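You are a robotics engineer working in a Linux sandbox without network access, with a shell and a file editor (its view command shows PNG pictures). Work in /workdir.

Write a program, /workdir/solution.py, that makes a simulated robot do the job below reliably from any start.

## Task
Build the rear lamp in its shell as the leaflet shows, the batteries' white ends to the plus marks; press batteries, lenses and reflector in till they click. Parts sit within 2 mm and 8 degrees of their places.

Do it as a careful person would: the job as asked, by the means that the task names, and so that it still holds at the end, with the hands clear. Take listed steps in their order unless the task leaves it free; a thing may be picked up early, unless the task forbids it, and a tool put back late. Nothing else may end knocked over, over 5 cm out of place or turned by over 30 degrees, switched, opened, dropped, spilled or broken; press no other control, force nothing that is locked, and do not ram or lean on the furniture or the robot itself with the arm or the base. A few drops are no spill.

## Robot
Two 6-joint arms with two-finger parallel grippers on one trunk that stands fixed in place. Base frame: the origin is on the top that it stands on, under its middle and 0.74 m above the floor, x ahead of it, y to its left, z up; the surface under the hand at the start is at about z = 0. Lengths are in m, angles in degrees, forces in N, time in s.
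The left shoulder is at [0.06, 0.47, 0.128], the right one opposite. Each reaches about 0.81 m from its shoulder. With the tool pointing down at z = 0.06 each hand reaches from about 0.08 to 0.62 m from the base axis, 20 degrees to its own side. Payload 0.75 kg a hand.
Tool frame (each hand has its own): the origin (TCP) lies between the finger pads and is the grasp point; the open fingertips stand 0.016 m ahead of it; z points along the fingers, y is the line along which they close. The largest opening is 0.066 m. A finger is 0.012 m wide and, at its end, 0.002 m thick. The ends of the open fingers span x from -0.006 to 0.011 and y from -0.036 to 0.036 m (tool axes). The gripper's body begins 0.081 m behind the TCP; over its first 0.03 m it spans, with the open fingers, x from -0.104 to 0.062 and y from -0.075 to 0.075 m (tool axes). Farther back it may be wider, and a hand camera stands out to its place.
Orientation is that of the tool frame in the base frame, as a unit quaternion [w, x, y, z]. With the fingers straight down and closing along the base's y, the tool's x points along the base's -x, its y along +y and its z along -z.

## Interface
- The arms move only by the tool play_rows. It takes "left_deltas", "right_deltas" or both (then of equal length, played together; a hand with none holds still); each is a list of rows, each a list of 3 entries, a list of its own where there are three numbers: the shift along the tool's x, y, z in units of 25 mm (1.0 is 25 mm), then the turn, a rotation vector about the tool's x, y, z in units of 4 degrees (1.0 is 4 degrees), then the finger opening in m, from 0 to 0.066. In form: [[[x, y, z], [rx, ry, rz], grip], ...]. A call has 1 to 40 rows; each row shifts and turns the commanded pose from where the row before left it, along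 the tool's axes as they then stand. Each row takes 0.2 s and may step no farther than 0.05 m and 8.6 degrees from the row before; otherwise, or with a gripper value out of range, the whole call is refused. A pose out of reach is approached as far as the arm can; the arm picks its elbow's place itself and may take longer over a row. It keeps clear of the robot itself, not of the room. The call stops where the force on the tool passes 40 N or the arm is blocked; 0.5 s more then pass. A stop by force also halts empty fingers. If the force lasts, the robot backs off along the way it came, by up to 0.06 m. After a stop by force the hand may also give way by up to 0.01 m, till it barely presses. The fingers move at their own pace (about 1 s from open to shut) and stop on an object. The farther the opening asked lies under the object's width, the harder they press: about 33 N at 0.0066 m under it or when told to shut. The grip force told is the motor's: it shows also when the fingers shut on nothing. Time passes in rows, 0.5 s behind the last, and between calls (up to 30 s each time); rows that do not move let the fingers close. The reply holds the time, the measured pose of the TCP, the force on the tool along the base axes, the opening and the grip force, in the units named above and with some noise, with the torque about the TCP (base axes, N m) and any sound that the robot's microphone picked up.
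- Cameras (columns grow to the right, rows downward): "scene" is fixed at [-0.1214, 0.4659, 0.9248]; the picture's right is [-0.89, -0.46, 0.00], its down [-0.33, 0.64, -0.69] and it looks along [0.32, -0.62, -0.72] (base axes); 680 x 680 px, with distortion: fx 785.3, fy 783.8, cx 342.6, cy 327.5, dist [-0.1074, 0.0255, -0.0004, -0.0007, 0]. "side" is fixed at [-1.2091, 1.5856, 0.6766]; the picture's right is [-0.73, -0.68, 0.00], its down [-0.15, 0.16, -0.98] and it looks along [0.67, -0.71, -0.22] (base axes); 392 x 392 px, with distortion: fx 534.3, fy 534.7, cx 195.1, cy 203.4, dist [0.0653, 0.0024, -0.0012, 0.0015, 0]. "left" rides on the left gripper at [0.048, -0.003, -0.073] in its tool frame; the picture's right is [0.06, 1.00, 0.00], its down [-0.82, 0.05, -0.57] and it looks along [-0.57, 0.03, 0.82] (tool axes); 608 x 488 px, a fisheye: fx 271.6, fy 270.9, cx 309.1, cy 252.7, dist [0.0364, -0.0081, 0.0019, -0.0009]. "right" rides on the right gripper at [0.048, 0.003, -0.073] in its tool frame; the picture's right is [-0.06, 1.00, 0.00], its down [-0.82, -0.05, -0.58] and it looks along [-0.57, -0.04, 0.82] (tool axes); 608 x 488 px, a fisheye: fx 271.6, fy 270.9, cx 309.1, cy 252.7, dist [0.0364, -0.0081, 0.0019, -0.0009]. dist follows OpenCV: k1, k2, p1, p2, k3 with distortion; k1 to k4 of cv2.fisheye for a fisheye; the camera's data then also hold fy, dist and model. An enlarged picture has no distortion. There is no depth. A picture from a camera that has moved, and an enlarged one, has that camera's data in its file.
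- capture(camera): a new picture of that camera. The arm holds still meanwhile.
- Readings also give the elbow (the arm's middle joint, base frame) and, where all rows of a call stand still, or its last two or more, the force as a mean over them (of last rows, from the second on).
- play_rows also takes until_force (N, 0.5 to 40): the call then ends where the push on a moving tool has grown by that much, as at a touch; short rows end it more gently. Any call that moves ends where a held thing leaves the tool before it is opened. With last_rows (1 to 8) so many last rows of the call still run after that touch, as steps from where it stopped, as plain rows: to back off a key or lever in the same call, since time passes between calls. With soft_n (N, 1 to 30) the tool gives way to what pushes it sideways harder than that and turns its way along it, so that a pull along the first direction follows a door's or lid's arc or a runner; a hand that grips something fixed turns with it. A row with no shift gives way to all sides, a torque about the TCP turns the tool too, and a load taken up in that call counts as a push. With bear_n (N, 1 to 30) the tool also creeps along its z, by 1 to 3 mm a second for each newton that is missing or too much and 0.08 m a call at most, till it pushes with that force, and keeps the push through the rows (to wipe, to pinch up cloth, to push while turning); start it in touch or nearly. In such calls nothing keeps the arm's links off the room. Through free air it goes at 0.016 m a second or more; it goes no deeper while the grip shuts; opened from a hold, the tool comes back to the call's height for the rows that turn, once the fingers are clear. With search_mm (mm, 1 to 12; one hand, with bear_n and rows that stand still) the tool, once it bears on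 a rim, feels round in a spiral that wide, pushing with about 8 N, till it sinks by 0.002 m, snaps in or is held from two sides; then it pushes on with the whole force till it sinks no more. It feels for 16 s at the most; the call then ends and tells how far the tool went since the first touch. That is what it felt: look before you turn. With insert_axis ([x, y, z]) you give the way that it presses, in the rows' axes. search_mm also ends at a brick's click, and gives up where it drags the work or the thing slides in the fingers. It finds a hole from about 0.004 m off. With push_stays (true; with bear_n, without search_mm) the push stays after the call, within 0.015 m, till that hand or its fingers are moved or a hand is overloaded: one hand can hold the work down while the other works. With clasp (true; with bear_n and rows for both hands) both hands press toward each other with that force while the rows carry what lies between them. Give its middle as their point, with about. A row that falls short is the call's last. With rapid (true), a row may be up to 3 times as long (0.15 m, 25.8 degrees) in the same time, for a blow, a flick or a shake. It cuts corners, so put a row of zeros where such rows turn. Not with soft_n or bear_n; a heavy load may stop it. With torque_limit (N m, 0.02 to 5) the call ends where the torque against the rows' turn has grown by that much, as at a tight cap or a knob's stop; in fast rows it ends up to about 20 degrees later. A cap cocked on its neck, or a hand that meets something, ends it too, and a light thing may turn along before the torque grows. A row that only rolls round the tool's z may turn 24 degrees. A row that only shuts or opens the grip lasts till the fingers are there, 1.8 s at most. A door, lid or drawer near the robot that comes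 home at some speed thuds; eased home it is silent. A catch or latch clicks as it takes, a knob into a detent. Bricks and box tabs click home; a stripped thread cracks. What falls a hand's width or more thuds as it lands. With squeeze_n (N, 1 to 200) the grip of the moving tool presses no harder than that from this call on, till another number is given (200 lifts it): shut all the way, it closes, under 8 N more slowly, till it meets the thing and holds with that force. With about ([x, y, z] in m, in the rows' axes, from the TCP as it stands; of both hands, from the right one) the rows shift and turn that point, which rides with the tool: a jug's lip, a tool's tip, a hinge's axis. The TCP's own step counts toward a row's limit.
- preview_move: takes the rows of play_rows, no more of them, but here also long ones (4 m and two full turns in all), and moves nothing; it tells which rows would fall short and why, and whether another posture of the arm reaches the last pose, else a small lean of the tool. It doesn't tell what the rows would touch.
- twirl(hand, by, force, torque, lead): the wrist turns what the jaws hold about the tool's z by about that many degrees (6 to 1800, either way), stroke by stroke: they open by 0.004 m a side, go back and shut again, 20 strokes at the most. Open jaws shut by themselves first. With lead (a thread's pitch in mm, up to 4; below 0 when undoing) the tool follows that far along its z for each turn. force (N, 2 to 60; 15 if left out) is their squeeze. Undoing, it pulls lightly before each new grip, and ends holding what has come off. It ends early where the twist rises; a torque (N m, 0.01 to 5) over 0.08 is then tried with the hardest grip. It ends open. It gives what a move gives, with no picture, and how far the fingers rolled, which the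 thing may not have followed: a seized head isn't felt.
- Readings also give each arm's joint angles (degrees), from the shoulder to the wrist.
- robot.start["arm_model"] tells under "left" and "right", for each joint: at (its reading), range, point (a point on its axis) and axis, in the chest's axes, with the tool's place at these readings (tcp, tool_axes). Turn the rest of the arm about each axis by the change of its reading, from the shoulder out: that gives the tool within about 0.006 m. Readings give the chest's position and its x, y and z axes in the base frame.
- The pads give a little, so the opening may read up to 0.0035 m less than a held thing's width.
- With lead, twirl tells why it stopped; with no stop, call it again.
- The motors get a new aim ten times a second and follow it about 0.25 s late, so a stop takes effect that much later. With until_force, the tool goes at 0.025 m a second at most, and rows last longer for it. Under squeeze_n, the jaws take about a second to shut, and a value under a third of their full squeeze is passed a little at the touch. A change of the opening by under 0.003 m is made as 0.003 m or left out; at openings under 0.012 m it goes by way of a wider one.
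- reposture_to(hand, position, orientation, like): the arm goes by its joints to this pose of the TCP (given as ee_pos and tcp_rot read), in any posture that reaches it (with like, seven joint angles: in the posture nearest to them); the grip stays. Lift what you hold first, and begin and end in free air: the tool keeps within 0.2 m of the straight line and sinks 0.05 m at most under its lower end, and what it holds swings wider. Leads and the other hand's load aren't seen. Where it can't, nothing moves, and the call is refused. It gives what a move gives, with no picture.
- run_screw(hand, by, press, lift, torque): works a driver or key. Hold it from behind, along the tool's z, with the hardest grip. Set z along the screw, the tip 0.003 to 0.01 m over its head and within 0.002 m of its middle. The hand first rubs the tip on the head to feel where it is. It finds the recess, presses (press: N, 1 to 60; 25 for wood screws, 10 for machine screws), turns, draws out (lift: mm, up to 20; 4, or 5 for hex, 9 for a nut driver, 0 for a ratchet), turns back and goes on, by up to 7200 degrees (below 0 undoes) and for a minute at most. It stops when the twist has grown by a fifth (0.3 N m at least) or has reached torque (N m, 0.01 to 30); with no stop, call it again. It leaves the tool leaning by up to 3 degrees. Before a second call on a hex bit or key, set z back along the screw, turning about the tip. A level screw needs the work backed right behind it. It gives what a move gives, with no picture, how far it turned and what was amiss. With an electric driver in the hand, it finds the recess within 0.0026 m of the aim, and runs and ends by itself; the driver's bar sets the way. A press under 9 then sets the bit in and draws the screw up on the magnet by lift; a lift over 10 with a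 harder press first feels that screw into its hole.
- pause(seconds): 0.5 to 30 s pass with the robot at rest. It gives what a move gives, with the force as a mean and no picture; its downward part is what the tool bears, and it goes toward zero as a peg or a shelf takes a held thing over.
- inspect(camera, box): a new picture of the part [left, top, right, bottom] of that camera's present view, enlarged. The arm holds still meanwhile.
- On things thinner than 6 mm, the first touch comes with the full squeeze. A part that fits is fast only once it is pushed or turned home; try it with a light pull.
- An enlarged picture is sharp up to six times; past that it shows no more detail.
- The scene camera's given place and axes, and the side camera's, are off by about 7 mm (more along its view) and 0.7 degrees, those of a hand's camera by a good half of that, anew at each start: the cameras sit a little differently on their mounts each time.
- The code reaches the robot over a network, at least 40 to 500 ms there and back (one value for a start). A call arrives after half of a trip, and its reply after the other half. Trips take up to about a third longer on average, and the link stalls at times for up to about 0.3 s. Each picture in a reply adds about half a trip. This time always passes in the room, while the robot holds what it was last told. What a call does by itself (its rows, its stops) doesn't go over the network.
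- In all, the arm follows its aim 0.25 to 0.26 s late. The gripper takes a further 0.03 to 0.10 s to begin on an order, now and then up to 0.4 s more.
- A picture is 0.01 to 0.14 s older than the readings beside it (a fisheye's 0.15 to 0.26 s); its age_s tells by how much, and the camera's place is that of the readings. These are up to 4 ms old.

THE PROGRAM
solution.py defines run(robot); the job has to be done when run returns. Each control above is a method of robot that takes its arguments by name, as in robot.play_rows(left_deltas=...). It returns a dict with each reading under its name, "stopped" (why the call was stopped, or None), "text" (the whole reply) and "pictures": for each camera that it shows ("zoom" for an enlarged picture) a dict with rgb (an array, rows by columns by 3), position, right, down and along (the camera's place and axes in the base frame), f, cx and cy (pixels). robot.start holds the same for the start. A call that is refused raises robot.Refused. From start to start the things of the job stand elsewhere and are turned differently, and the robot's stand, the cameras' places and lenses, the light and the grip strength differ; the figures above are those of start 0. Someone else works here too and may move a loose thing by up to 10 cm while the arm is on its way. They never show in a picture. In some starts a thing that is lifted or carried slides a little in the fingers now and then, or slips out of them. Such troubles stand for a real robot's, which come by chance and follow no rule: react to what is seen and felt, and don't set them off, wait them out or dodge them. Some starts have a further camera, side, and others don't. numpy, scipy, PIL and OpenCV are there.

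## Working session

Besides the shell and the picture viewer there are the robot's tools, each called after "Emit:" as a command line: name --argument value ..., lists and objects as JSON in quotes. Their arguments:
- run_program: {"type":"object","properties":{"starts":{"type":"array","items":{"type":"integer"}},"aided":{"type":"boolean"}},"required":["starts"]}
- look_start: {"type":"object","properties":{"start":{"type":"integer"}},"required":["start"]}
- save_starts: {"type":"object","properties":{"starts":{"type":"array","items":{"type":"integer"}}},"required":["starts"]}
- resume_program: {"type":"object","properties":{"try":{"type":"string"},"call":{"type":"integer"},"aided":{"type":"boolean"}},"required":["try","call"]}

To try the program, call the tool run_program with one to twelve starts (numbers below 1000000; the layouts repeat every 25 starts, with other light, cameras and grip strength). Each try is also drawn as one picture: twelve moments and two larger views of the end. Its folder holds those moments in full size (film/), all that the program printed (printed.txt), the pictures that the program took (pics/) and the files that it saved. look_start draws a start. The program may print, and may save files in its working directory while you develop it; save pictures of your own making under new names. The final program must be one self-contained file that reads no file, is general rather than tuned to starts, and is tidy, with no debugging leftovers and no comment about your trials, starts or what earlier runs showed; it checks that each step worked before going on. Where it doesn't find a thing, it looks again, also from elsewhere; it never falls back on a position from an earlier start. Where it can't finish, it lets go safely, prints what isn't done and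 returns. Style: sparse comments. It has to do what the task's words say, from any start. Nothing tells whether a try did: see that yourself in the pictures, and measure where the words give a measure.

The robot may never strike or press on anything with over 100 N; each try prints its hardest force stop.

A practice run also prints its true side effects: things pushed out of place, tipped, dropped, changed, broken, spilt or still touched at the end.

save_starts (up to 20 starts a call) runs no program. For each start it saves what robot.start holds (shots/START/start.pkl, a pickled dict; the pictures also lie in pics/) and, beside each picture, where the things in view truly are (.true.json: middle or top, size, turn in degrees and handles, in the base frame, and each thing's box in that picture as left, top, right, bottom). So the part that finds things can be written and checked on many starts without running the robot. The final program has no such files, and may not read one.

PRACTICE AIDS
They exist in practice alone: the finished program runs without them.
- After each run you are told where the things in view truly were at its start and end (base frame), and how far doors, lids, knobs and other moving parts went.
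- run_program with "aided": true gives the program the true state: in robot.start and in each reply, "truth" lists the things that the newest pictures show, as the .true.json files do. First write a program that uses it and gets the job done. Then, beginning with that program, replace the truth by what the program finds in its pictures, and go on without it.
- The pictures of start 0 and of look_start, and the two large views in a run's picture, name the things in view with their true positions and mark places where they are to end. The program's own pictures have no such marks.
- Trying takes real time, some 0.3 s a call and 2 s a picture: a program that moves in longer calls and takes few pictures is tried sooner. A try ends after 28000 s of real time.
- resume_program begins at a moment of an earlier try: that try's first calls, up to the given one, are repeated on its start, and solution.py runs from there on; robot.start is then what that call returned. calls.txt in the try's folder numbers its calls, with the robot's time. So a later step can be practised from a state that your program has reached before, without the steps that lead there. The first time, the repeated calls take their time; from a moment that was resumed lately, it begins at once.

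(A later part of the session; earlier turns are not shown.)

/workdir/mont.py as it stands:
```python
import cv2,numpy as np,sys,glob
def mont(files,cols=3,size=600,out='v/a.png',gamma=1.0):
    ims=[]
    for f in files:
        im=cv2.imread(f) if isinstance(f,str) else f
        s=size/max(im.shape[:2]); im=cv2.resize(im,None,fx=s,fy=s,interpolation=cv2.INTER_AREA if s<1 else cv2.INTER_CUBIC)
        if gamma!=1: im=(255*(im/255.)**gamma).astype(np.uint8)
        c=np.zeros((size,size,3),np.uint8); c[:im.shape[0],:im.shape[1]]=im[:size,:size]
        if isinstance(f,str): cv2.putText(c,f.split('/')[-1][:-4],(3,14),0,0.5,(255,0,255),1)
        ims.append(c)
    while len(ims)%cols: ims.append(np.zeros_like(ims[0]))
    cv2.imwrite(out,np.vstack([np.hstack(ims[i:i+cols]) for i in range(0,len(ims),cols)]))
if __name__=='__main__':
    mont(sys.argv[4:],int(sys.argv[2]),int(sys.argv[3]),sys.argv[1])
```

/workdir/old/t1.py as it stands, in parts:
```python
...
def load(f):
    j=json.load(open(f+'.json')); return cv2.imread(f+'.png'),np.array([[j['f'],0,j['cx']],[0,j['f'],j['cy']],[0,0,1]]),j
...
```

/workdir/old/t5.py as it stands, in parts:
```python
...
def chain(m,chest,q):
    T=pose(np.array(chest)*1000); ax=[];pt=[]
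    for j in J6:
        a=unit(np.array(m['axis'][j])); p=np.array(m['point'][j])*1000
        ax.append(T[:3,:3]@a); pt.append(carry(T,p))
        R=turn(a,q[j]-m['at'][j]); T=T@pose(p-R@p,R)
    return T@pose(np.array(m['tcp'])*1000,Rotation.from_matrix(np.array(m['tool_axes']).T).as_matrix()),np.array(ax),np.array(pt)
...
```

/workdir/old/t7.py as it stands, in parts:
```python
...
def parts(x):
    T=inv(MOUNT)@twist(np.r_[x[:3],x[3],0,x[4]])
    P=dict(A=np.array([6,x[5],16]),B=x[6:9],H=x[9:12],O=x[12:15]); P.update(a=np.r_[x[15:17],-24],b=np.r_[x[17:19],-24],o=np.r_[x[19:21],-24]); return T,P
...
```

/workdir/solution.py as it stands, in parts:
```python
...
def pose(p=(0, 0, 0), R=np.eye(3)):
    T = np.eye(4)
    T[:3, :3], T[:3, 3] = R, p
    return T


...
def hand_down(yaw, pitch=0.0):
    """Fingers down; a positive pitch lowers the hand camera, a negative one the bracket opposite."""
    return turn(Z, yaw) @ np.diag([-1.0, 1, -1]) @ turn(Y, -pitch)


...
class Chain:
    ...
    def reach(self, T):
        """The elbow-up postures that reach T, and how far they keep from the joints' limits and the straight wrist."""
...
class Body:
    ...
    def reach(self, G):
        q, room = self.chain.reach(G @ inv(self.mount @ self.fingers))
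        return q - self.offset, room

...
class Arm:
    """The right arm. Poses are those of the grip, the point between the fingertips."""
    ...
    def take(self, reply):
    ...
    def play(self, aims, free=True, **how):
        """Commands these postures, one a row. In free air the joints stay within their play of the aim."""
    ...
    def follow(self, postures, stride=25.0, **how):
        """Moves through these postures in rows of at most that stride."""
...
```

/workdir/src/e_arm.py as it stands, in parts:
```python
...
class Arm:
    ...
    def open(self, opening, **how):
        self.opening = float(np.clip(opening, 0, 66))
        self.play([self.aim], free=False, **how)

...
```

Emit:
run_program --starts '[0,1,2]' --aided true

```text
start 0: the program ran to its end; ended at 319 s after 209 calls; force stops 0; side effects: none; picture: runs/009_start0/film.png
truly, at the start (base frame, m): circuit board middle [0.253, -0.012, 0.013], turned -26.0 degrees; mirror cup middle [0.438, -0.322, 0.009], turned 26.0 degrees; mirror cup middle [0.179, -0.326, 0.005], turned 88.0 degrees; lamp button middle [0.076, -0.182, 0.006], turned -29.0 degrees; battery middle [0.219, -0.313, 0.009], turned -84.0 degrees; side lens middle [0.474, -0.04, 0.006], turned 0.0 degrees; battery middle [0.353, -0.329, 0.009], turned -89.0 degrees; side lens middle [0.297, -0.357, 0.007], turned -84.0 degrees; lamp lens middle [0.385, -0.08, 0.015], turned -17.0 degrees; reflector middle [0.146, -0.24, 0.011], turned -67.0 degrees; new jockey wheel middle [0.238, 0.355, 0.015], turned -90.0 degrees; lamp shell middle [0.33, -0.21, 0.012], turned -90.0 degrees; cage plate middle [0.44, 0.222, 0.014], turned -90.0 degrees; new jockey wheel middle [0.238, 0.27, 0.015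], turned -90.0 degrees; leaflet middle [0.629, 0.25, 0.133], turned -90.0 degrees; folded orange t-shirt middle [0.122, -0.713, 0.052], turned -180.0 degrees
truly, at the end (base frame, m): circuit board middle [0.253, -0.012, 0.013], turned -26.0 degrees; mirror cup middle [0.438, -0.322, 0.009], turned 26.0 degrees; mirror cup middle [0.179, -0.326, 0.005], turned 88.0 degrees; lamp button middle [0.076, -0.182, 0.006], turned -29.0 degrees; battery middle [0.219, -0.313, 0.009], turned -84.0 degrees; side lens middle [0.474, -0.04, 0.006], turned 0.0 degrees; battery middle [0.353, -0.329, 0.009], turned -89.0 degrees; side lens middle [0.297, -0.357, 0.007], turned -84.0 degrees; lamp lens middle [0.385, -0.08, 0.015], turned -17.0 degrees; reflector middle [0.146, -0.24, 0.011], turned -67.0 degrees; lamp shell middle [0.33, -0.21, 0.012], turned -90.0 degrees; leaflet middle [0.619, -0.235, 0.133], turned -94.0 degrees; new jockey wheel middle [0.238, 0.355, 0.015], turned -90.0 degrees; worn jockey wheel middle [0.47, 0.053, 0.003], turned -90.0 degrees; scrap tray middle [0.295, 0.082, 0.011], turned -90.0 degrees; cage plate middle [0.44, 0.222, 0.014], turned -90.0 degrees
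0 0.78 [-6.5  2.2  0.   0.2  1.   0.3]
1 0.68 [ 1.   0.4  2.7  0.7  0.3 -0. ]
2 0.71 [ 0.6 -2.7 -0.4  0.1  0.4 -0.2]
3 0.75 [ 0.3  0.4  0.6  0.7  0.2 -0.3]
4 0.72 [ 0.2 -1.2  0.3 -0.2 -0.3  0.4]
5 0.76 [ 0.6 -0.9  0.3 -0.3  0.1 -0.1]
6 0.68 [ 0.1  0.1  0.1  0.   0.  -0.1]
7 0.71 [ 0.  -0.2  0.  -0.1  0.1  0.2]
[np.float64(5.91), np.float64(1.56), np.float64(2.72), np.float64(0.81), np.float64(1.66), np.float64(0.52), np.float64(1.98), np.float64(2.09)]
[np.float64(1.56), np.float64(0.74), np.float64(0.45), np.float64(1.07), np.float64(2.28), np.float64(0.14), np.float64(0.14)]
[np.float64(0.84), np.float64(0.91), np.float64(1.91), np.float64(1.92), np.float64(2.59), np.float64(1.34), np.float64(0.8), np.float64(3.86)]
[np.float64(2.29), np.float64(0.72), np.float64(0.77), np.float64(1.17), np.float64(0.75), np.float64(1.07), np.float64(1.18), np.float64(1.61)]
[np.float64(2.77), np.float64(0.93), np.float64(0.51), np.float64(1.4), np.float64(1.99), np.float64(1.3), np.float64(0.9), np.float64(1.15)]
[np.float64(1.0), np.float64(0.56), np.float64(1.28), np.float64(1.06), np.float64(1.14), np.float64(3.64), np.float64(1.35), np.float64(0.7)]
[np.float64(0.6), np.float64(1.02), np.float64(2.27), np.float64(1.1), np.float64(0.64), np.float64(0.89), np.float64(2.42), np.float64(1.83)]
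[np.float64(0.77), np.float64(0.51), np.float64(0.91), np.float64(1.16), np.float64(1.92), np.float64(1.79), np.float64(0.82), np.float64(1.05)]
[np.float64(1.8), np.float64(0.76), np.float64(0.48), np.float64(1.31), np.float64(0.76), np.float64(1.57), np.float64(1.08), np.float64(0.71)]
[np.float64(0.53), np.float64(1.25), np.float64(0.27), np.float64(0.95), np.float64(1.87), np.float64(1.11), np.float64(2.19), np.float64(1.98)]
[np.float64(2.08), np.float64(0.9), np.float64(2.19), np.float64(2.98), np.float64(0.99), np.float64(2.67), np.float64(2.0), np.float64(1.81)]
[np.float64(1.62), np.float64(2.71), np.float64(1.57), np.float64(2.03), np.float64(0.71), np.float64(1.23), np.float64(0.71), np.float64(0.7)]
[np.float64(2.47), np.float64(1.43), np.float64(1.6), np.float64(0.85), np.float64(1.0), np.float64(1.59), np.float64(1.33), np.float64(1.61)]
[np.float64(0.56), np.float64(1.14), np.float64(1.16), np.float64(0.73), np.float64(0.97), np.float64(0.57), np.float64(1.3), np.float64(1.72)]

start 1: the program ran to its end; ended at 387 s after 211 calls; force stops 0; side effects: none; picture: runs/009_start1/film.png
truly, at the start (base frame, m): circuit board middle [0.19, -0.066, 0.01], turned -119.0 degrees; mirror cup middle [0.458, -0.4, 0.009], turned 3.0 degrees; mirror cup middle [0.389, -0.328, 0.009], turned 46.0 degrees; lamp button middle [0.367, -0.384, 0.01], turned 140.0 degrees; battery middle [0.334, -0.344, 0.009], turned -82.0 degrees; side lens middle [0.36, 0.001, 0.006], turned 90.0 degrees; battery middle [0.249, -0.269, 0.009], turned -81.0 degrees; side lens middle [0.264, -0.064, 0.007], turned 0.0 degrees; lamp lens middle [0.19, -0.161, 0.015], turned -168.0 degrees; reflector middle [0.301, -0.459, 0.013], turned 100.0 degrees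; lamp shell middle [0.33, -0.21, 0.012], turned -90.0 degrees; new jockey wheel middle [0.238, 0.355, 0.015], turned -90.0 degrees; leaflet middle [0.614, -0.245, 0.133], turned -95.0 degrees; cage plate middle [0.44, 0.222, 0.014], turned -90.0 degrees; new jockey wheel middle [0.238, 0.27, 0.015], turned -90.0 degrees; leaflet middle [0.629, 0.25, 0.133], turned -90.0 degrees
truly, at the end (base frame, m): circuit board middle [0.19, -0.066, 0.01], turned -119.0 degrees; mirror cup middle [0.458, -0.4, 0.009], turned 3.0 degrees; mirror cup middle [0.389, -0.328, 0.009], turned 46.0 degrees; lamp button middle [0.367, -0.384, 0.01], turned 140.0 degrees; battery middle [0.334, -0.344, 0.009], turned -82.0 degrees; side lens middle [0.36, 0.001, 0.006], turned 90.0 degrees; battery middle [0.249, -0.269, 0.009], turned -81.0 degrees; side lens middle [0.264, -0.034, 0.007], turned 1.0 degrees; lamp lens middle [0.19, -0.161, 0.015], turned -168.0 degrees; reflector middle [0.301, -0.459, 0.013], turned 100.0 degrees; lamp shell middle [0.33, -0.21, 0.012], turned -90.0 degrees; leaflet middle [0.614, -0.245, 0.133], turned -95.0 degrees; worn jockey wheel middle [0.47, 0.053, 0.003], turned -90.0 degrees; scrap tray middle [0.295, 0.082, 0.011], turned -90.0 degrees; new jockey wheel middle [0.238, 0.355, 0.015], turned -90.0 degrees; worn jockey wheel middle [0.47, 0.115, 0.003], turned -90.0 degrees
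0 0.79 [-4.9  9.9  3.1  2.1 -0.  -3.6]
1 0.69 [ 1.2 -0.7  0.2 -1.1 -0.1  0.1]
2 0.72 [ 3.  -1.1 -0.6 -0.1 -0.1  0. ]
3 0.77 [-0.1 -1.   0.1 -0.2  0.1  0.1]
4 0.73 [ 0.8 -0.1 -0.6 -0.1  0.1 -0. ]
5 0.78 [-0.2 -0.3 -0.   0.1  0.1 -0.2]
6 0.69 [ 0.4  0.4  0.  -0.3 -0.2 -0. ]
7 0.74 [-0.3  0.7 -0.   0.1  0.2 -0.2]
[np.float64(5.37), np.float64(1.49), np.float64(2.57), np.float64(1.46), np.float64(0.77), np.float64(2.17), np.float64(1.0), np.float64(1.05)]
[np.float64(1.14), np.float64(1.32), np.float64(0.44), np.float64(1.2), np.float64(1.32), np.float64(1.33), np.float64(1.08), np.float64(1.52)]
[np.float64(1.39), np.float64(2.3), np.float64(3.96), np.float64(1.01), np.float64(1.3), np.float64(1.37), np.float64(1.49), np.float64(2.01)]
[np.float64(0.7), np.float64(1.55), np.float64(2.1), np.float64(0.96), np.float64(1.56), np.float64(0.94), np.float64(1.44), np.float64(1.49)]
[np.float64(1.92), np.float64(0.9), np.float64(0.77), np.float64(0.55), np.float64(1.83), np.float64(0.5), np.float64(2.16), np.float64(0.85)]
[np.float64(1.07), np.float64(0.16), np.float64(1.45), np.float64(1.78), np.float64(1.67), np.float64(3.35), np.float64(1.24), np.float64(1.97)]
[np.float64(0.85), np.float64(1.65), np.float64(0.71), np.float64(1.66), np.float64(2.14), np.float64(1.83), np.float64(1.11), np.float64(2.14)]
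[np.float64(0.74), np.float64(1.66), np.float64(1.32), np.float64(0.87), np.float64(0.93), np.float64(0.46), np.float64(1.26), np.float64(1.12)]
[np.float64(1.79), np.float64(0.57), np.float64(1.6), np.float64(1.11), np.float64(2.09), np.float64(0.32), np.float64(0.73), np.float64(0.88)]
[np.float64(1.58), np.float64(1.66), np.float64(2.81), np.float64(0.98), np.float64(2.47), np.float64(2.08), np.float64(1.25), np.float64(1.61)]
[np.float64(0.61), np.float64(1.13), np.float64(1.79), np.float64(0.43), np.float64(1.1), np.float64(0.69), np.float64(0.88), np.float64(2.48)]
[np.float64(0.94), np.float64(1.52), np.float64(1.05), np.float64(0.46), np.float64(1.24), np.float64(1.13), np.float64(2.52), np.float64(1.17)]
[np.float64(1.71), np.float64(0.49), np.float64(0.96), np.float64(1.24), np.float64(1.72), np.float64(0.98), np.float64(1.24), np.float64(1.18)]
[np.float64(2.18), np.float64(1.61), np.float64(1.37), np.float64(0.26), np.float64(1.44), np.float64(2.42), np.float64(2.6), np.float64(1.71)]

start 2: the program ran to its end; ended at 300 s after 203 calls; force stops 0; side effects: none; picture: runs/009_start2/film.png
truly, at the start (base frame, m): circuit board middle [0.082, -0.211, 0.006], turned 137.0 degrees; mirror cup middle [0.443, -0.344, 0.009], turned -110.0 degrees; mirror cup middle [0.283, -0.39, 0.009], turned 85.0 degrees; lamp button middle [0.26, -0.136, 0.01], turned -77.0 degrees; battery middle [0.218, -0.355, 0.014], turned -90.0 degrees; side lens middle [0.254, -0.024, 0.007], turned -104.0 degrees; battery middle [0.373, -0.366, 0.009], turned -92.0 degrees; side lens middle [0.418, -0.226, 0.007], turned 38.0 degrees; lamp lens middle [0.128, -0.045, 0.011], turned 144.0 degrees; reflector middle [0.413, -0.091, 0.015], turned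 117.0 degrees; new jockey wheel middle [0.238, 0.355, 0.015], turned -90.0 degrees; cage plate middle [0.44, 0.222, 0.014], turned -90.0 degrees; new jockey wheel middle [0.238, 0.27, 0.015], turned -90.0 degrees; leaflet middle [0.629, 0.25, 0.133], turned -90.0 degrees; thumb nut middle [0.277, 0.188, 0.013], turned -90.0 degrees; lamp shell middle [0.33, -0.21, 0.012], turned -90.0 degrees
truly, at the end (base frame, m): circuit board middle [0.082, -0.211, 0.006], turned 137.0 degrees; mirror cup middle [0.443, -0.344, 0.009], turned -110.0 degrees; mirror cup middle [0.283, -0.39, 0.009], turned 85.0 degrees; lamp button middle [0.26, -0.136, 0.01], turned -77.0 degrees; battery middle [0.218, -0.355, 0.014], turned -90.0 degrees; side lens middle [0.254, -0.024, 0.007], turned -104.0 degrees; battery middle [0.373, -0.366, 0.009], turned -92.0 degrees; side lens middle [0.418, -0.226, 0.007], turned 38.0 degrees; lamp lens middle [0.128, -0.045, 0.011], turned 144.0 degrees; reflector middle [0.413, -0.091, 0.015], turned 117.0 degrees; lamp shell middle [0.33, -0.21, 0.012], turned -90.0 degrees; leaflet middle [0.603, -0.259, 0.133], turned -97.0 degrees; new jockey wheel middle [0.238, 0.355, 0.015], turned -90.0 degrees; worn jockey wheel middle [0.47, 0.053, 0.003], turned -90.0 degrees; scrap tray middle [0.295, 0.082, 0.011], turned -90.0 degrees; cage plate middle [0.44, 0.222, 0.014], turned -90.0 degrees
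0 0.79 [-10.7   2.3  -1.7   2.4   2.6  -0.6]
1 0.72 [-0.4 -1.4  0.4  0.7 -0.   0.1]
2 0.75 [-5.3  1.3  0.8  0.7  0.8 -0.2]
3 0.79 [-0.5 -0.1  0.3  0.3  0.5 -0.2]
4 0.75 [ 0.6 -0.5  0.6 -0.1 -0.1  0.1]
5 0.78 [ 1.   0.   0.2  0.1  0.3 -0. ]
6 0.7 [ 0.2 -0.2  0.1 -0.1  0.1  0. ]
7 0.76 [0.3 0.2 0.6 0.  0.  0.2]
[np.float64(5.03), np.float64(3.41), np.float64(1.95), np.float64(1.28), np.float64(0.48), np.float64(2.63), np.float64(0.6), np.float64(0.69)]
[np.float64(1.11), np.float64(0.76), np.float64(1.49), np.float64(1.88), np.float64(1.24), np.float64(1.76), np.float64(2.74), np.float64(0.54)]
[np.float64(1.75), np.float64(1.76), np.float64(1.38), np.float64(1.8), np.float64(1.41), np.float64(1.6), np.float64(1.07), np.float64(0.66)]
[np.float64(1.15), np.float64(1.57), np.float64(1.12), np.float64(1.28), np.float64(0.65), np.float64(1.82), np.float64(1.26), np.float64(0.89)]
[np.float64(1.28), np.float64(0.52), np.float64(0.61), np.float64(1.49), np.float64(2.24), np.float64(1.65), np.float64(1.4), np.float64(2.93)]
[np.float64(1.31), np.float64(0.73), np.float64(1.25), np.float64(1.24), np.float64(1.16), np.float64(2.0), np.float64(1.15), np.float64(2.22)]
[np.float64(1.98), np.float64(1.09), np.float64(1.88), np.float64(1.9), np.float64(1.96), np.float64(1.48), np.float64(0.7), np.float64(0.83)]
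[np.float64(0.43), np.float64(1.08), np.float64(0.98), np.float64(2.33), np.float64(1.7), np.float64(0.5), np.float64(0.46), np.float64(0.61)]
[np.float64(1.79), np.float64(1.8), np.float64(2.24), np.float64(1.43), np.float64(1.57), np.float64(1.58), np.float64(1.76), np.float64(1.65)]
[np.float64(1.48), np.float64(1.56), np.float64(1.68), np.float64(1.97), np.float64(0.65), np.float64(1.14), np.float64(2.01), np.float64(1.64)]
[np.float64(2.4), np.float64(0.67), np.float64(2.22), np.float64(1.19), np.float64(1.13), np.float64(1.32), np.float64(1.14), np.float64(1.03)]
[np.float64(0.75), np.float64(0.56), np.float64(0.41), np.float64(0.57), np.float64(1.45), np.float64(1.7), np.float64(1.47), np.float64(1.03)]
[np.float64(1.86), np.float64(2.28), np.float64(1.43), np.float64(0.57), np.float64(0.45), np.float64(0.59), np.float64(1.18), np.float64(0.48)]
[np.float64(1.59), np.float64(1.77), np.float64(1.2), np.float64(1.74), np.float64(1.44), np.float64(0.57), np.float64(2.01), np.float64(1.47)]
```

```bash
cd /workdir; cat > u3.py <<'E'
exec(open('dev.py').read())
views,log,off,mount,S=pickle.load(open('runs/009_start0/parts.pkl','rb'))
F=[l for l in log if l[0]=='fine']
np.set_printoptions(precision=2,suppress=True,linewidth=200,formatter={'float':lambda x:f'{x:5.2f}'})
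for l in F[:44]:
    _,g,q0,a0,q1,a1=l
    print('want',g-q0,'dcmd',a1-a0,'moved',q1-q0)
E
python3 u3.py
```

```text
want [-0.15 -0.29 -0.62 -0.26  0.84  0.28] dcmd [-0.07 -1.13  0.04 -0.26  0.38  0.41] moved [-0.04 -0.01  0.08 -0.40  0.38  0.37]
want [-0.11 -0.28 -0.70  0.15  0.46 -0.10] dcmd [-0.09 -0.04 -0.70  0.64  0.46  0.00] moved [-0.09 -0.04 -0.89  0.47  0.90  0.20]
want [-0.02 -0.24  0.19 -0.32 -0.44 -0.29] dcmd [ 0.00 -0.23  0.28 -0.64 -0.45 -0.64] moved [-0.17 -0.23 -0.12 -0.43 -0.42 -0.54]
want [ 0.15 -0.01  0.32  0.11 -0.02  0.24] dcmd [ 0.28  0.00  0.32  0.64  0.00  0.64] moved [ 0.05 -0.29  0.56  0.41 -0.33  0.24]
want [ 0.10  0.28 -0.25 -0.30  0.31 -0.00] dcmd [ 0.09  1.34 -0.37 -0.53  0.40  0.00] moved [ 0.09  0.17 -0.02 -0.11  0.37  0.12]
want [ 0.01  0.11 -0.23 -0.19 -0.06 -0.12] dcmd [ 0.00  0.11 -0.23 -0.19 -0.30  0.00] moved [ 0.16  0.29 -0.41 -0.49  0.09  0.09]
want [-0.15 -0.19  0.18  0.30 -0.15 -0.21] dcmd [-0.22 -1.30  0.42  0.72 -0.15 -0.64] moved [ 0.01 -0.19 -0.00  0.38 -0.15 -0.24]
want [-0.17 -0.00  0.18 -0.08  0.00  0.03] dcmd [-0.17  0.00  0.08 -0.64  0.00  0.00] moved [-0.25 -0.09  0.08 -0.26 -0.15 -0.24]
want [ 0.20 -0.00  0.24  0.08 -0.25  0.48] dcmd [ 0.48  0.00  0.24  0.54 -0.35  0.84] moved [ 0.28  0.03  0.25  0.40 -0.22  0.66]
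want [-0.08 -0.03 -0.00 -0.31 -0.03 -0.18] dcmd [-0.32 -0.09  0.00 -0.64  0.00 -0.64] moved [-0.18 -0.06  0.08 -0.28 -0.05 -0.39]
want [ 0.11  0.03 -0.08 -0.03  0.02  0.21] dcmd [ 0.32  1.20 -0.53  0.00  0.00  0.64] moved [ 0.15  0.01 -0.02 -0.22 -0.01  0.22]
want [-0.04  0.02 -0.07  0.19  0.04 -0.01] dcmd [-0.32  0.00 -0.01  0.64  0.00  0.00] moved [-0.01  0.09 -0.01  0.29 -0.23  0.19]
want [-0.03 -0.07 -0.06 -0.10  0.27 -0.20] dcmd [-0.03 -1.20  0.01 -0.64  0.40 -0.64] moved [-0.24 -0.03  0.01 -0.34  0.23 -0.24]
want [ 0.21 -0.04 -0.07  0.24  0.04  0.04] dcmd [ 0.34 -0.04 -0.03  0.64  0.00  0.00] moved [ 0.16 -0.08 -0.03  0.32  0.01 -0.28]
want [ 0.02  0.05 -0.23 -0.13  0.17  0.06] dcmd [ 0.00  1.25 -0.17 -0.69  0.17  0.00] moved [ 0.15 -0.01 -0.17 -0.18  0.21  0.12]
want [-0.13  0.05 -0.06  0.05 -0.04 -0.06] dcmd [-0.32  0.05 -0.06  0.64  0.00  0.00] moved [-0.07  0.22 -0.27  0.20  0.28 -0.03]
want [-0.06 -0.16  0.21 -0.15 -0.31 -0.03] dcmd [-0.06 -1.25  0.40 -0.64 -0.16  0.00] moved [-0.21 -0.01  0.00 -0.42 -0.00 -0.07]
want [ 0.15 -0.16  0.20  0.27 -0.31  0.04] dcmd [ 0.36 -0.06 -0.06  0.64 -0.31  0.00] moved [ 0.27 -0.06 -0.06  0.33 -0.32  0.01]
want [-0.11 -0.10  0.27 -0.06  0.00  0.03] dcmd [-0.32 -0.10  0.27 -0.64  0.00  0.00] moved [-0.43 -0.31  0.34 -0.12 -0.16 -0.26]
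want [ 0.32  0.21 -0.08  0.06  0.16  0.29] dcmd [ 0.32  1.31 -0.53  0.64  0.32  0.38] moved [ 0.40  0.02 -0.01  0.12 -0.01  0.72]
want [-0.08  0.19 -0.07 -0.06  0.18 -0.43] dcmd [-0.32  0.03  0.02 -0.58  0.02 -0.64] moved [-0.21  0.03  0.02  0.08  0.02 -0.59]
want [ 0.12  0.16 -0.09 -0.14  0.16  0.16] dcmd [ 0.26  0.16 -0.02 -0.14  0.16  0.64] moved [ 0.02  0.52 -0.02 -0.42  0.49  0.27]
want [ 0.14 -0.11 -0.33  0.21 -0.02  0.35] dcmd [ 0.14 -1.07 -0.20  0.65  0.00  0.46] moved [ 0.20  0.07 -0.20  0.34  0.01  0.37]
want [-0.06 -0.18 -0.13 -0.13 -0.03 -0.03] dcmd [-0.36 -0.18 -0.13 -0.64  0.00  0.00] moved [-0.15 -0.22 -0.16 -0.10  0.11  0.28]
want [ 0.09  0.04  0.04 -0.03 -0.14 -0.30] dcmd [ 0.32  1.35  0.53  0.00 -0.08 -0.64] moved [ 0.11  0.14 -0.03 -0.29 -0.03 -0.40]
want [-0.03 -0.10  0.07  0.26 -0.11  0.10] dcmd [-0.32 -1.20 -0.01  0.64 -0.11  0.00] moved [-0.01  0.05 -0.01  0.47 -0.17 -0.40]
want [-0.02 -0.15  0.07 -0.21  0.06  0.50] dcmd [ 0.00 -0.07  0.07 -0.64  0.42  0.64] moved [ 0.03 -0.07  0.11 -0.35 -0.02  0.51]
want [-0.04 -0.08 -0.04  0.14  0.08 -0.01] dcmd [-0.04 -0.08 -0.54  0.64  0.08  0.00] moved [-0.16 -0.18 -0.03  0.48  0.32  0.10]
want [ 0.12  0.09 -0.00 -0.34 -0.24 -0.11] dcmd [ 0.34  1.35  0.00 -0.64 -0.45  0.00] moved [ 0.06  0.16 -0.02 -0.43 -0.48  0.17]
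want [ 0.06 -0.06  0.02  0.09  0.24 -0.28] dcmd [ 0.06 -1.20  0.00  0.62  0.40 -0.62] moved [ 0.33  0.03  0.00 -0.01  0.19 -0.18]
want [-0.33  0.23 -0.49  0.30  0.11 -0.48] dcmd [-0.41  1.52 -0.39  0.30  0.11 -0.48] moved [-0.47  0.43 -0.32  0.70  0.17 -0.99]
want [ 0.14 -0.20 -0.18 -0.40 -0.06  0.51] dcmd [ 0.32 -1.20 -0.18 -0.72 -0.45  0.72] moved [ 0.21 -0.19 -0.21 -0.60 -0.25  0.50]
want [-0.07 -0.02  0.03  0.21  0.19  0.01] dcmd [-0.32  0.00  0.54  0.62  0.40  0.00] moved [-0.04 -0.04 -0.01  0.11  0.17  0.47]
want [-0.03  0.03  0.04  0.10  0.02 -0.46] dcmd [ 0.01  1.20  0.04  0.10  0.00 -0.64] moved [ 0.02 -0.03  0.10  0.41  0.03 -0.69]
want [-0.05  0.06 -0.06 -0.31 -0.01  0.23] dcmd [-0.05  0.06 -0.52 -0.72  0.00  0.64] moved [-0.13  0.16 -0.03 -0.66  0.02  0.50]
want [ 0.08 -0.10 -0.03  0.35 -0.03 -0.27] dcmd [ 0.36 -1.26 -0.03  0.64  0.00 -0.64] moved [ 0.20 -0.01 -0.09  0.48  0.11 -0.38]
want [-0.12 -0.09  0.06 -0.13 -0.15  0.11] dcmd [-0.32 -0.09  0.51 -0.57 -0.37  0.00] moved [-0.32 -0.05  0.01  0.02 -0.07 -0.31]
want [ 0.21 -0.04  0.05 -0.15 -0.08  0.42] dcmd [ 0.32 -0.05  0.03 -0.15 -0.08  0.64] moved [ 0.28 -0.09  0.02 -0.54 -0.19  0.51]
want [-0.31 -0.79  1.21 -0.07 -0.54  0.04] dcmd [-0.45 -0.79  1.18 -0.38 -0.60  0.00] moved [-0.16 -0.75  1.18 -0.42 -0.75  0.29]
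want [-0.15 -0.04  0.03  0.35  0.22 -0.26] dcmd [-0.14 -0.04  0.03  0.64  0.40 -0.51] moved [-0.32 -0.12  0.03  0.64  0.23 -0.61]
want [ 0.17  0.08  0.00 -0.29 -0.01  0.35] dcmd [ 0.34  1.33  0.00 -0.64  0.00  0.64] moved [ 0.12 -0.04  0.05 -0.51  0.01  0.39]
want [ 0.06  0.11 -0.05  0.22 -0.02 -0.03] dcmd [ 0.06  0.11 -0.54  0.64  0.00  0.00] moved [ 0.14  0.24 -0.03  0.19 -0.06  0.35]
want [-0.08 -0.13 -0.02  0.03  0.03 -0.38] dcmd [-0.33 -1.31  0.00  0.00  0.00 -0.35] moved [-0.01  0.02 -0.10  0.12  0.23 -0.02]
want [-0.07 -0.15  0.08 -0.09 -0.19 -0.36] dcmd [-0.07 -0.15  0.48 -0.64 -0.40 -0.36] moved [-0.30 -0.37  0.03 -0.54 -0.36 -0.82]
```

```bash
cd /workdir; cat > x2.py <<'E'

import pickle
def run(robot):
    a = Arm(robot); B = a.body; log = []
    G = pose((343, -210, 60), hand_down(90)); q, room = B.reach(G)
    a.follow(list(np.linspace(a.q, q, 20)[1:]))
    def rec(n): log.append((n, a.reply['time_s'], a.q.copy(), a.aim.copy(), np.array(a.reply['right_joint angles'])[a.chain.used]))
    def step(d, n=2): a.play(a.aim + np.outer(np.arange(1, n + 1) / n, np.ones(6) * d), free=False); rec(f'step{d}/{n}')
    def pause(t=0.5): a.take(robot.pause(seconds=t)); rec(f'pause{t}')
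    def zero(n=1): a.play([a.aim] * n, free=False); rec(f'zero{n}')
    rec('go'); step(2.0); pause(); pause(2); zero(); zero(); zero(8)
    for i in range(6): step(0.1)
    pause(); zero()
    for i in range(10): step(-0.2)
    pause(); zero(); zero()
    for i in range(8): step(0.3); pause(1)
    for i in range(6): step(-0.4, 10)
    for i in range(6): step(0.4, 1); zero()
    pickle.dump(log, open('fr.pkl', 'wb'))
E
cat src/*.py x2.py > solution.py; cat > u3.py <<'E'
exec(open('dev.py').read())
np.set_printoptions(precision=2,suppress=True,linewidth=200,formatter={'float':lambda x:f'{x:5.2f}'})
log=pickle.load(open(sorted(glob.glob('runs/*/fr.pkl'))[-1],'rb'))
for p,l in zip(log,log[1:]): print(f'{l[0]:11s} {l[1]-p[1]:4.1f} moved',l[2]-p[2],'q-aim',l[2]-l[3])
E
```

```text
(no output)
```

Emit:
run_program --starts '[0]' --aided true

```text
start 0: the program ran to its end; ended at 82 s after 62 calls; force stops 0; side effects: none; picture: runs/010_start0/film.png
truly, at the start (base frame, m): circuit board middle [0.253, -0.012, 0.013], turned -26.0 degrees; mirror cup middle [0.438, -0.322, 0.009], turned 26.0 degrees; mirror cup middle [0.179, -0.326, 0.005], turned 88.0 degrees; lamp button middle [0.076, -0.182, 0.006], turned -29.0 degrees; battery middle [0.219, -0.313, 0.009], turned -84.0 degrees; side lens middle [0.474, -0.04, 0.006], turned 0.0 degrees; battery middle [0.353, -0.329, 0.009], turned -89.0 degrees; side lens middle [0.297, -0.357, 0.007], turned -84.0 degrees; lamp lens middle [0.385, -0.08, 0.015], turned -17.0 degrees; reflector middle [0.146, -0.24, 0.011], turned -67.0 degrees; new jockey wheel middle [0.238, 0.355, 0.015], turned -90.0 degrees; lamp shell middle [0.33, -0.21, 0.012], turned -90.0 degrees; cage plate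 middle [0.44, 0.222, 0.014], turned -90.0 degrees; new jockey wheel middle [0.238, 0.27, 0.015], turned -90.0 degrees; leaflet middle [0.629, 0.25, 0.133], turned -90.0 degrees; folded orange t-shirt middle [0.122, -0.713, 0.052], turned -180.0 degrees
truly, at the end (base frame, m): circuit board middle [0.253, -0.012, 0.013], turned -26.0 degrees; mirror cup middle [0.179, -0.326, 0.005], turned 88.0 degrees; lamp button middle [0.076, -0.182, 0.006], turned -29.0 degrees; battery middle [0.219, -0.313, 0.009], turned -84.0 degrees; side lens middle [0.474, -0.04, 0.006], turned 0.0 degrees; battery middle [0.353, -0.329, 0.009], turned -89.0 degrees; side lens middle [0.297, -0.357, 0.007], turned -84.0 degrees; lamp lens middle [0.385, -0.08, 0.015], turned -17.0 degrees; reflector middle [0.146, -0.24, 0.011], turned -67.0 degrees; lamp shell middle [0.33, -0.21, 0.012], turned -90.0 degrees; scrap tray middle [0.295, 0.082, 0.011], turned -90.0 degrees; new jockey wheel middle [0.238, 0.355, 0.015], turned -90.0 degrees; leaflet middle [0.619, -0.235, 0.133], turned -94.0 degrees; worn jockey wheel middle [0.47, 0.053, 0.003], turned -90.0 degrees; cage plate middle [0.44, 0.222, 0.014], turned -90.0 degrees; new jockey wheel middle [0.238, 0.27, 0.015], turned -90.0 degrees
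```

```bash
cd /workdir; python3 u3.py
```

```text
step2.0/2    1.3 moved [ 2.19  2.22  0.99  1.69  1.52  1.77] q-aim [-0.01  0.37 -0.71 -0.57 -0.21  0.03]
pause0.5     1.1 moved [ 0.01  0.15  0.04  0.22  0.05 -0.10] q-aim [ 0.01  0.51 -0.66 -0.35 -0.16 -0.07]
pause2       2.6 moved [-0.00  0.05 -0.01  0.00  0.09  0.00] q-aim [ 0.01  0.56 -0.68 -0.35 -0.06 -0.07]
zero1        0.9 moved [-0.02  0.00  0.02  0.02  0.00 -0.01] q-aim [-0.01  0.56 -0.66 -0.33 -0.06 -0.08]
zero1        0.8 moved [ 0.00  0.01  0.00 -0.00 -0.01 -0.00] q-aim [-0.01  0.58 -0.65 -0.33 -0.07 -0.08]
zero8        2.2 moved [-0.03 -0.00  0.03 -0.01  0.04 -0.01] q-aim [-0.03  0.57 -0.62 -0.34 -0.03 -0.09]
step0.1/2    1.1 moved [ 0.00 -0.02  0.21  0.02 -0.11 -0.07] q-aim [-0.13  0.45 -0.51 -0.42 -0.24 -0.26]
step0.1/2    1.0 moved [ 0.06  0.07 -0.02 -0.02  0.33  0.09] q-aim [-0.18  0.42 -0.63 -0.54 -0.01 -0.27]
step0.1/2    1.0 moved [ 0.15  0.12  0.02  0.02  0.17  0.68] q-aim [-0.12  0.44 -0.70 -0.62  0.06  0.31]
step0.1/2    1.1 moved [ 0.06  0.12 -0.00  0.34  0.02 -0.00] q-aim [-0.16  0.46 -0.81 -0.38 -0.02  0.20]
step0.1/2    1.0 moved [-0.02 -0.02  0.35 -0.01 -0.05 -0.01] q-aim [-0.27  0.34 -0.56 -0.49 -0.16  0.10]
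step0.1/2    1.1 moved [ 0.16  0.13  0.02  0.05  0.13  0.14] q-aim [-0.22  0.37 -0.64 -0.53 -0.14  0.14]
pause0.5     1.1 moved [-0.01  0.01  0.04  0.03  0.00 -0.01] q-aim [-0.23  0.38 -0.60 -0.51 -0.13  0.13]
zero1        0.8 moved [ 0.01  0.00  0.02 -0.01  0.00 -0.02] q-aim [-0.22  0.38 -0.58 -0.52 -0.13  0.10]
step-0.2/2   1.1 moved [ 0.02  0.06 -0.04  0.04 -0.01 -0.00] q-aim [-0.00  0.64 -0.42 -0.28  0.06  0.30]
step-0.2/2   1.0 moved [-0.17  0.03 -0.03  0.02 -0.20 -0.57] q-aim [ 0.03  0.87 -0.24 -0.06  0.06 -0.06]
step-0.2/2   1.1 moved [-0.16 -0.04 -0.08 -0.38 -0.39  0.01] q-aim [ 0.07  1.03 -0.13 -0.24 -0.13  0.14]
step-0.2/2   1.1 moved [-0.17 -0.00 -0.20 -0.12  0.06 -0.04] q-aim [ 0.10  1.22 -0.12 -0.16  0.14  0.31]
step-0.2/2   1.0 moved [-0.28 -0.05 -0.47 -0.11 -0.08 -0.39] q-aim [ 0.02  1.37 -0.39 -0.07  0.25  0.11]
step-0.2/2   1.0 moved [-0.09  0.01 -0.04 -0.28 -0.40 -0.08] q-aim [ 0.13  1.58 -0.23 -0.15  0.05  0.23]
step-0.2/2   1.1 moved [-0.15 -0.01 -0.21 -0.21  0.03 -0.01] q-aim [ 0.18  1.78 -0.24 -0.16  0.28  0.42]
step-0.2/2   1.0 moved [-0.18 -0.08 -0.26 -0.49 -0.23 -0.48] q-aim [ 0.20  1.89 -0.30 -0.45  0.25  0.14]
step-0.2/2   1.0 moved [-0.33 -0.43 -0.10 -0.00 -0.49 -0.34] q-aim [ 0.07  1.66 -0.21 -0.25 -0.04  0.00]
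step-0.2/2   1.1 moved [-0.22 -0.01 -0.08 -0.12  0.01 -0.00] q-aim [ 0.05  1.85 -0.08 -0.17  0.17  0.20]
pause0.5     1.1 moved [ 0.00 -0.04 -0.03 -0.03 -0.02  0.01] q-aim [ 0.06  1.81 -0.12 -0.20  0.15  0.21]
zero1        0.8 moved [ 0.00 -0.01 -0.03  0.04 -0.03 -0.01] q-aim [ 0.06  1.80 -0.14 -0.17  0.12  0.20]
zero1        0.9 moved [-0.01 -0.00 -0.06 -0.00  0.04 -0.00] q-aim [ 0.05  1.79 -0.20 -0.17  0.16  0.20]
step0.3/2    1.0 moved [ 0.15 -0.01 -0.02 -0.01 -0.10 -0.00] q-aim [-0.10  1.49 -0.52 -0.48 -0.24 -0.10]
pause1       1.7 moved [ 0.02 -0.06  0.06  0.01 -0.03  0.00] q-aim [-0.08  1.43 -0.46 -0.48 -0.27 -0.09]
step0.3/2    1.2 moved [ 0.24 -0.02  0.13  0.35  0.34  0.21] q-aim [-0.14  1.11 -0.63 -0.42 -0.24 -0.18]
pause1       1.6 moved [-0.01 -0.04  0.05  0.08  0.11  0.01] q-aim [-0.14  1.07 -0.58 -0.35 -0.13 -0.17]
step0.3/2    1.0 moved [ 0.37  0.03  0.07  0.17  0.36  0.39] q-aim [-0.07  0.80 -0.81 -0.48 -0.07 -0.08]
pause1       1.7 moved [ 0.01  0.01  0.02  0.00  0.03  0.00] q-aim [-0.06  0.80 -0.80 -0.47 -0.04 -0.07]
step0.3/2    1.0 moved [ 0.04 -0.00  0.25  0.34  0.29  0.39] q-aim [-0.33  0.50 -0.85 -0.44 -0.05  0.01]
pause1       1.6 moved [ 0.04  0.01  0.05 -0.01  0.00  0.01] q-aim [-0.29  0.51 -0.80 -0.45 -0.05  0.03]
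step0.3/2    1.1 moved [ 0.41  0.19  0.19  0.08  0.05  0.30] q-aim [-0.18  0.41 -0.91 -0.66 -0.30  0.02]
pause1       1.6 moved [ 0.01  0.02  0.06  0.00  0.02  0.00] q-aim [-0.17  0.43 -0.84 -0.66 -0.28  0.03]
step0.3/2    1.0 moved [ 0.32  0.41  0.08  0.30  0.64  0.10] q-aim [-0.15  0.53 -1.06 -0.66  0.06 -0.18]
pause1       1.7 moved [ 0.03  0.05  0.03  0.01  0.08  0.01] q-aim [-0.12  0.58 -1.03 -0.64  0.14 -0.17]
step0.3/2    1.0 moved [ 0.11  0.09  0.65  0.60 -0.03  0.20] q-aim [-0.31  0.37 -0.68 -0.34 -0.19 -0.26]
pause1       1.6 moved [ 0.14  0.09  0.02 -0.01 -0.00  0.11] q-aim [-0.17  0.47 -0.66 -0.35 -0.19 -0.15]
step0.3/2    1.0 moved [ 0.39  0.20  0.27  0.08  0.16  0.20] q-aim [-0.08  0.37 -0.69 -0.57 -0.33 -0.25]
pause1       1.7 moved [ 0.00  0.01  0.08  0.02 -0.01  0.06] q-aim [-0.07  0.38 -0.61 -0.55 -0.34 -0.19]
step-0.4/10  2.6 moved [-0.39  0.18 -0.02 -0.03  0.03 -0.18] q-aim [-0.07  0.96 -0.23 -0.19  0.09  0.03]
step-0.4/10  2.6 moved [-0.37  0.01 -0.32 -0.26 -0.26 -0.50] q-aim [-0.04  1.37 -0.15 -0.05  0.23 -0.06]
step-0.4/10  2.7 moved [-0.23 -0.32 -0.28 -0.52 -0.47  0.01] q-aim [ 0.13  1.45 -0.03 -0.17  0.16  0.34]
step-0.4/10  2.6 moved [-0.24 -0.49 -0.39 -0.76 -0.29 -0.32] q-aim [ 0.29  1.36 -0.02 -0.53  0.28  0.42]
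step-0.4/10  2.8 moved [-0.68 -0.31 -0.23 -0.22 -0.40 -0.68] q-aim [ 0.01  1.45  0.15 -0.34  0.27  0.14]
step-0.4/10  2.6 moved [-0.35 -0.42 -0.75 -0.46  0.03 -0.35] q-aim [ 0.06  1.43 -0.20 -0.40  0.71  0.19]
step0.4/1    0.8 moved [ 0.15 -0.22  0.02  0.02 -0.03  0.05] q-aim [-0.19  0.82 -0.58 -0.78  0.28 -0.16]
zero1        0.9 moved [ 0.00 -0.02  0.05  0.04  0.01 -0.01] q-aim [-0.19  0.80 -0.53 -0.74  0.29 -0.17]
step0.4/1    1.0 moved [ 0.43  0.01  0.34  0.39  0.19  0.71] q-aim [-0.15  0.41 -0.58 -0.75  0.08  0.14]
zero1        0.8 moved [ 0.01 -0.03  0.05  0.00 -0.02  0.00] q-aim [-0.14  0.38 -0.53 -0.75  0.06  0.15]
step0.4/1    0.8 moved [ 0.28 -0.03  0.49  0.54  0.42  0.01] q-aim [-0.27 -0.05 -0.44 -0.61  0.08 -0.25]
zero1        0.8 moved [ 0.11  0.03  0.06 -0.05 -0.01  0.27] q-aim [-0.16 -0.02 -0.38 -0.65  0.07  0.02]
step0.4/1    1.0 moved [ 0.46  0.25  0.34  0.36  0.61  0.70] q-aim [-0.09 -0.17 -0.44 -0.69  0.28  0.32]
zero1        0.8 moved [-0.00  0.01 -0.03  0.27  0.06 -0.08] q-aim [-0.10 -0.16 -0.47 -0.42  0.34  0.24]
step0.4/1    0.9 moved [ 0.40  0.21  0.46  0.08  0.02  0.29] q-aim [-0.09 -0.35 -0.41 -0.74 -0.04  0.13]
zero1        0.8 moved [-0.00  0.09  0.01  0.00  0.15  0.00] q-aim [-0.09 -0.26 -0.40 -0.74  0.11  0.13]
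step0.4/1    0.9 moved [ 0.31  0.40  0.27  0.34  0.27  0.58] q-aim [-0.19 -0.26 -0.52 -0.80 -0.02  0.32]
zero1        0.8 moved [-0.00  0.00  0.10  0.03  0.00 -0.01] q-aim [-0.19 -0.26 -0.43 -0.77 -0.02  0.31]
```

```bash
cd /workdir; python3 - <<'E'
s=open('x2.py').read()
i=s.index("    rec('go')"); j=s.index("    pickle.dump")
s=s[:i]+'''    rec('go'); step(2.0); pause(2)
    for i in range(8): step(0.001 * (-1) ** i, 1)
    for i in range(8): step(0.02 * (-1) ** i, 1)
    for i in range(8): a.play([a.aim + 3 * np.eye(6)[5]], free=False); rec('J6 3')
    for i in range(8): a.play([a.aim + 1 * np.eye(6)[0]], free=False); rec('J1 1')
    for i in range(16): a.play([a.aim + 0.05 * np.eye(6)[0]], free=False); rec('J1 .05')
    for i in range(14): a.play([a.aim + 0.08 * np.eye(6)[4]], free=False); rec('J5 .08')
    print(a.reply['text'], list(a.reply))
'''+s[j:]
open('x2.py','w').write(s)
E
cat src/*.py x2.py > solution.py
```

```text
(no output)
```

Emit:
run_program --starts '[0]' --aided true

```text
start 0: the program ran to its end; ended at 59 s after 65 calls; force stops 0; side effects: none; picture: runs/011_start0/film.png
truly, at the start (base frame, m): circuit board middle [0.253, -0.012, 0.013], turned -26.0 degrees; mirror cup middle [0.438, -0.322, 0.009], turned 26.0 degrees; mirror cup middle [0.179, -0.326, 0.005], turned 88.0 degrees; lamp button middle [0.076, -0.182, 0.006], turned -29.0 degrees; battery middle [0.219, -0.313, 0.009], turned -84.0 degrees; side lens middle [0.474, -0.04, 0.006], turned 0.0 degrees; battery middle [0.353, -0.329, 0.009], turned -89.0 degrees; side lens middle [0.297, -0.357, 0.007], turned -84.0 degrees; lamp lens middle [0.385, -0.08, 0.015], turned -17.0 degrees; reflector middle [0.146, -0.24, 0.011], turned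 -67.0 degrees; new jockey wheel middle [0.238, 0.355, 0.015], turned -90.0 degrees; lamp shell middle [0.33, -0.21, 0.012], turned -90.0 degrees; cage plate middle [0.44, 0.222, 0.014], turned -90.0 degrees; new jockey wheel middle [0.238, 0.27, 0.015], turned -90.0 degrees; leaflet middle [0.629, 0.25, 0.133], turned -90.0 degrees; folded orange t-shirt middle [0.122, -0.713, 0.052], turned -180.0 degrees
truly, at the end (base frame, m): circuit board middle [0.253, -0.012, 0.013], turned -26.0 degrees; mirror cup middle [0.438, -0.322, 0.009], turned 26.0 degrees; mirror cup middle [0.179, -0.326, 0.005], turned 88.0 degrees; lamp button middle [0.076, -0.182, 0.006], turned -29.0 degrees; battery middle [0.219, -0.313, 0.009], turned -84.0 degrees; side lens middle [0.474, -0.04, 0.006], turned 0.0 degrees; battery middle [0.353, -0.329, 0.009], turned -89.0 degrees; side lens middle [0.297, -0.357, 0.007], turned -84.0 degrees; lamp lens middle [0.385, -0.08, 0.015], turned -17.0 degrees; reflector middle [0.146, -0.24, 0.011], turned -67.0 degrees; lamp shell middle [0.33, -0.21, 0.012], turned -90.0 degrees; scrap tray middle [0.295, 0.082, 0.011], turned -90.0 degrees; new jockey wheel middle [0.238, 0.355, 0.015], turned -90.0 degrees; worn jockey wheel middle [0.47, 0.053, 0.003], turned -90.0 degrees; cage plate middle [0.44, 0.222, 0.014], turned -90.0 degrees; new jockey wheel middle [0.238, 0.27, 0.015], turned -90.0 degrees
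time_s: 59.4
left_ee_pos: [0.396, 0.4698, 0.2358]
left_tcp_rot: [-0.005, -0.001, 1.0, 0.002]
left_wrist_force: [-0.3, 0.3, -0.2]
left_ft_torque: [0.04, -0.01, 0.01]
left_width: 0.0661
left_finger_force: 0.1
left_joint angles: [0.1, -4.1, 0.0, 93.3, -0.2, 91.4, 0.2]
left_elbow: [0.098, 0.4701, 0.4319]
right_ee_pos: [0.2684, -0.1758, 0.0481]
right_tcp_rot: [-0.068, -0.601, 0.796, 0.0]
right_wrist_force: [1.1, 2.1, 0.1]
right_ft_torque: [0.06, -0.17, 0.04]
right_width: 0.0661
right_finger_force: 0.0
right_joint angles: [53.5, 14.3, 0.0, 107.6, 2.3, 65.7, -21.8]
right_elbow: [0.1379, -0.3639, 0.4039]
right joints allow a turn about the tool's z of: [190.0, -150.0]
chest position: [0.0001, -0.0001, 0.1281]
chest axes: [[1.0, 0.0, 0.0], [0.0, 1.0, 0.0], [0.0, 0.0, 1.0]] ['stopped', 'text', 'time_s', 'left_ee_pos', 'left_tcp_rot', 'left_wrist_force', 'left_ft_torque', 'left_width', 'left_finger_force', 'left_joint angles', 'left_elbow', 'right_ee_pos', 'right_tcp_rot', 'right_wrist_force', 'right_ft_torque', 'right_width', 'right_finger_force', 'right_joint angles', 'right_elbow', "right joints allow a turn about the tool's z of", 'chest position', 'chest axes', 'truth', 'pictures']
```

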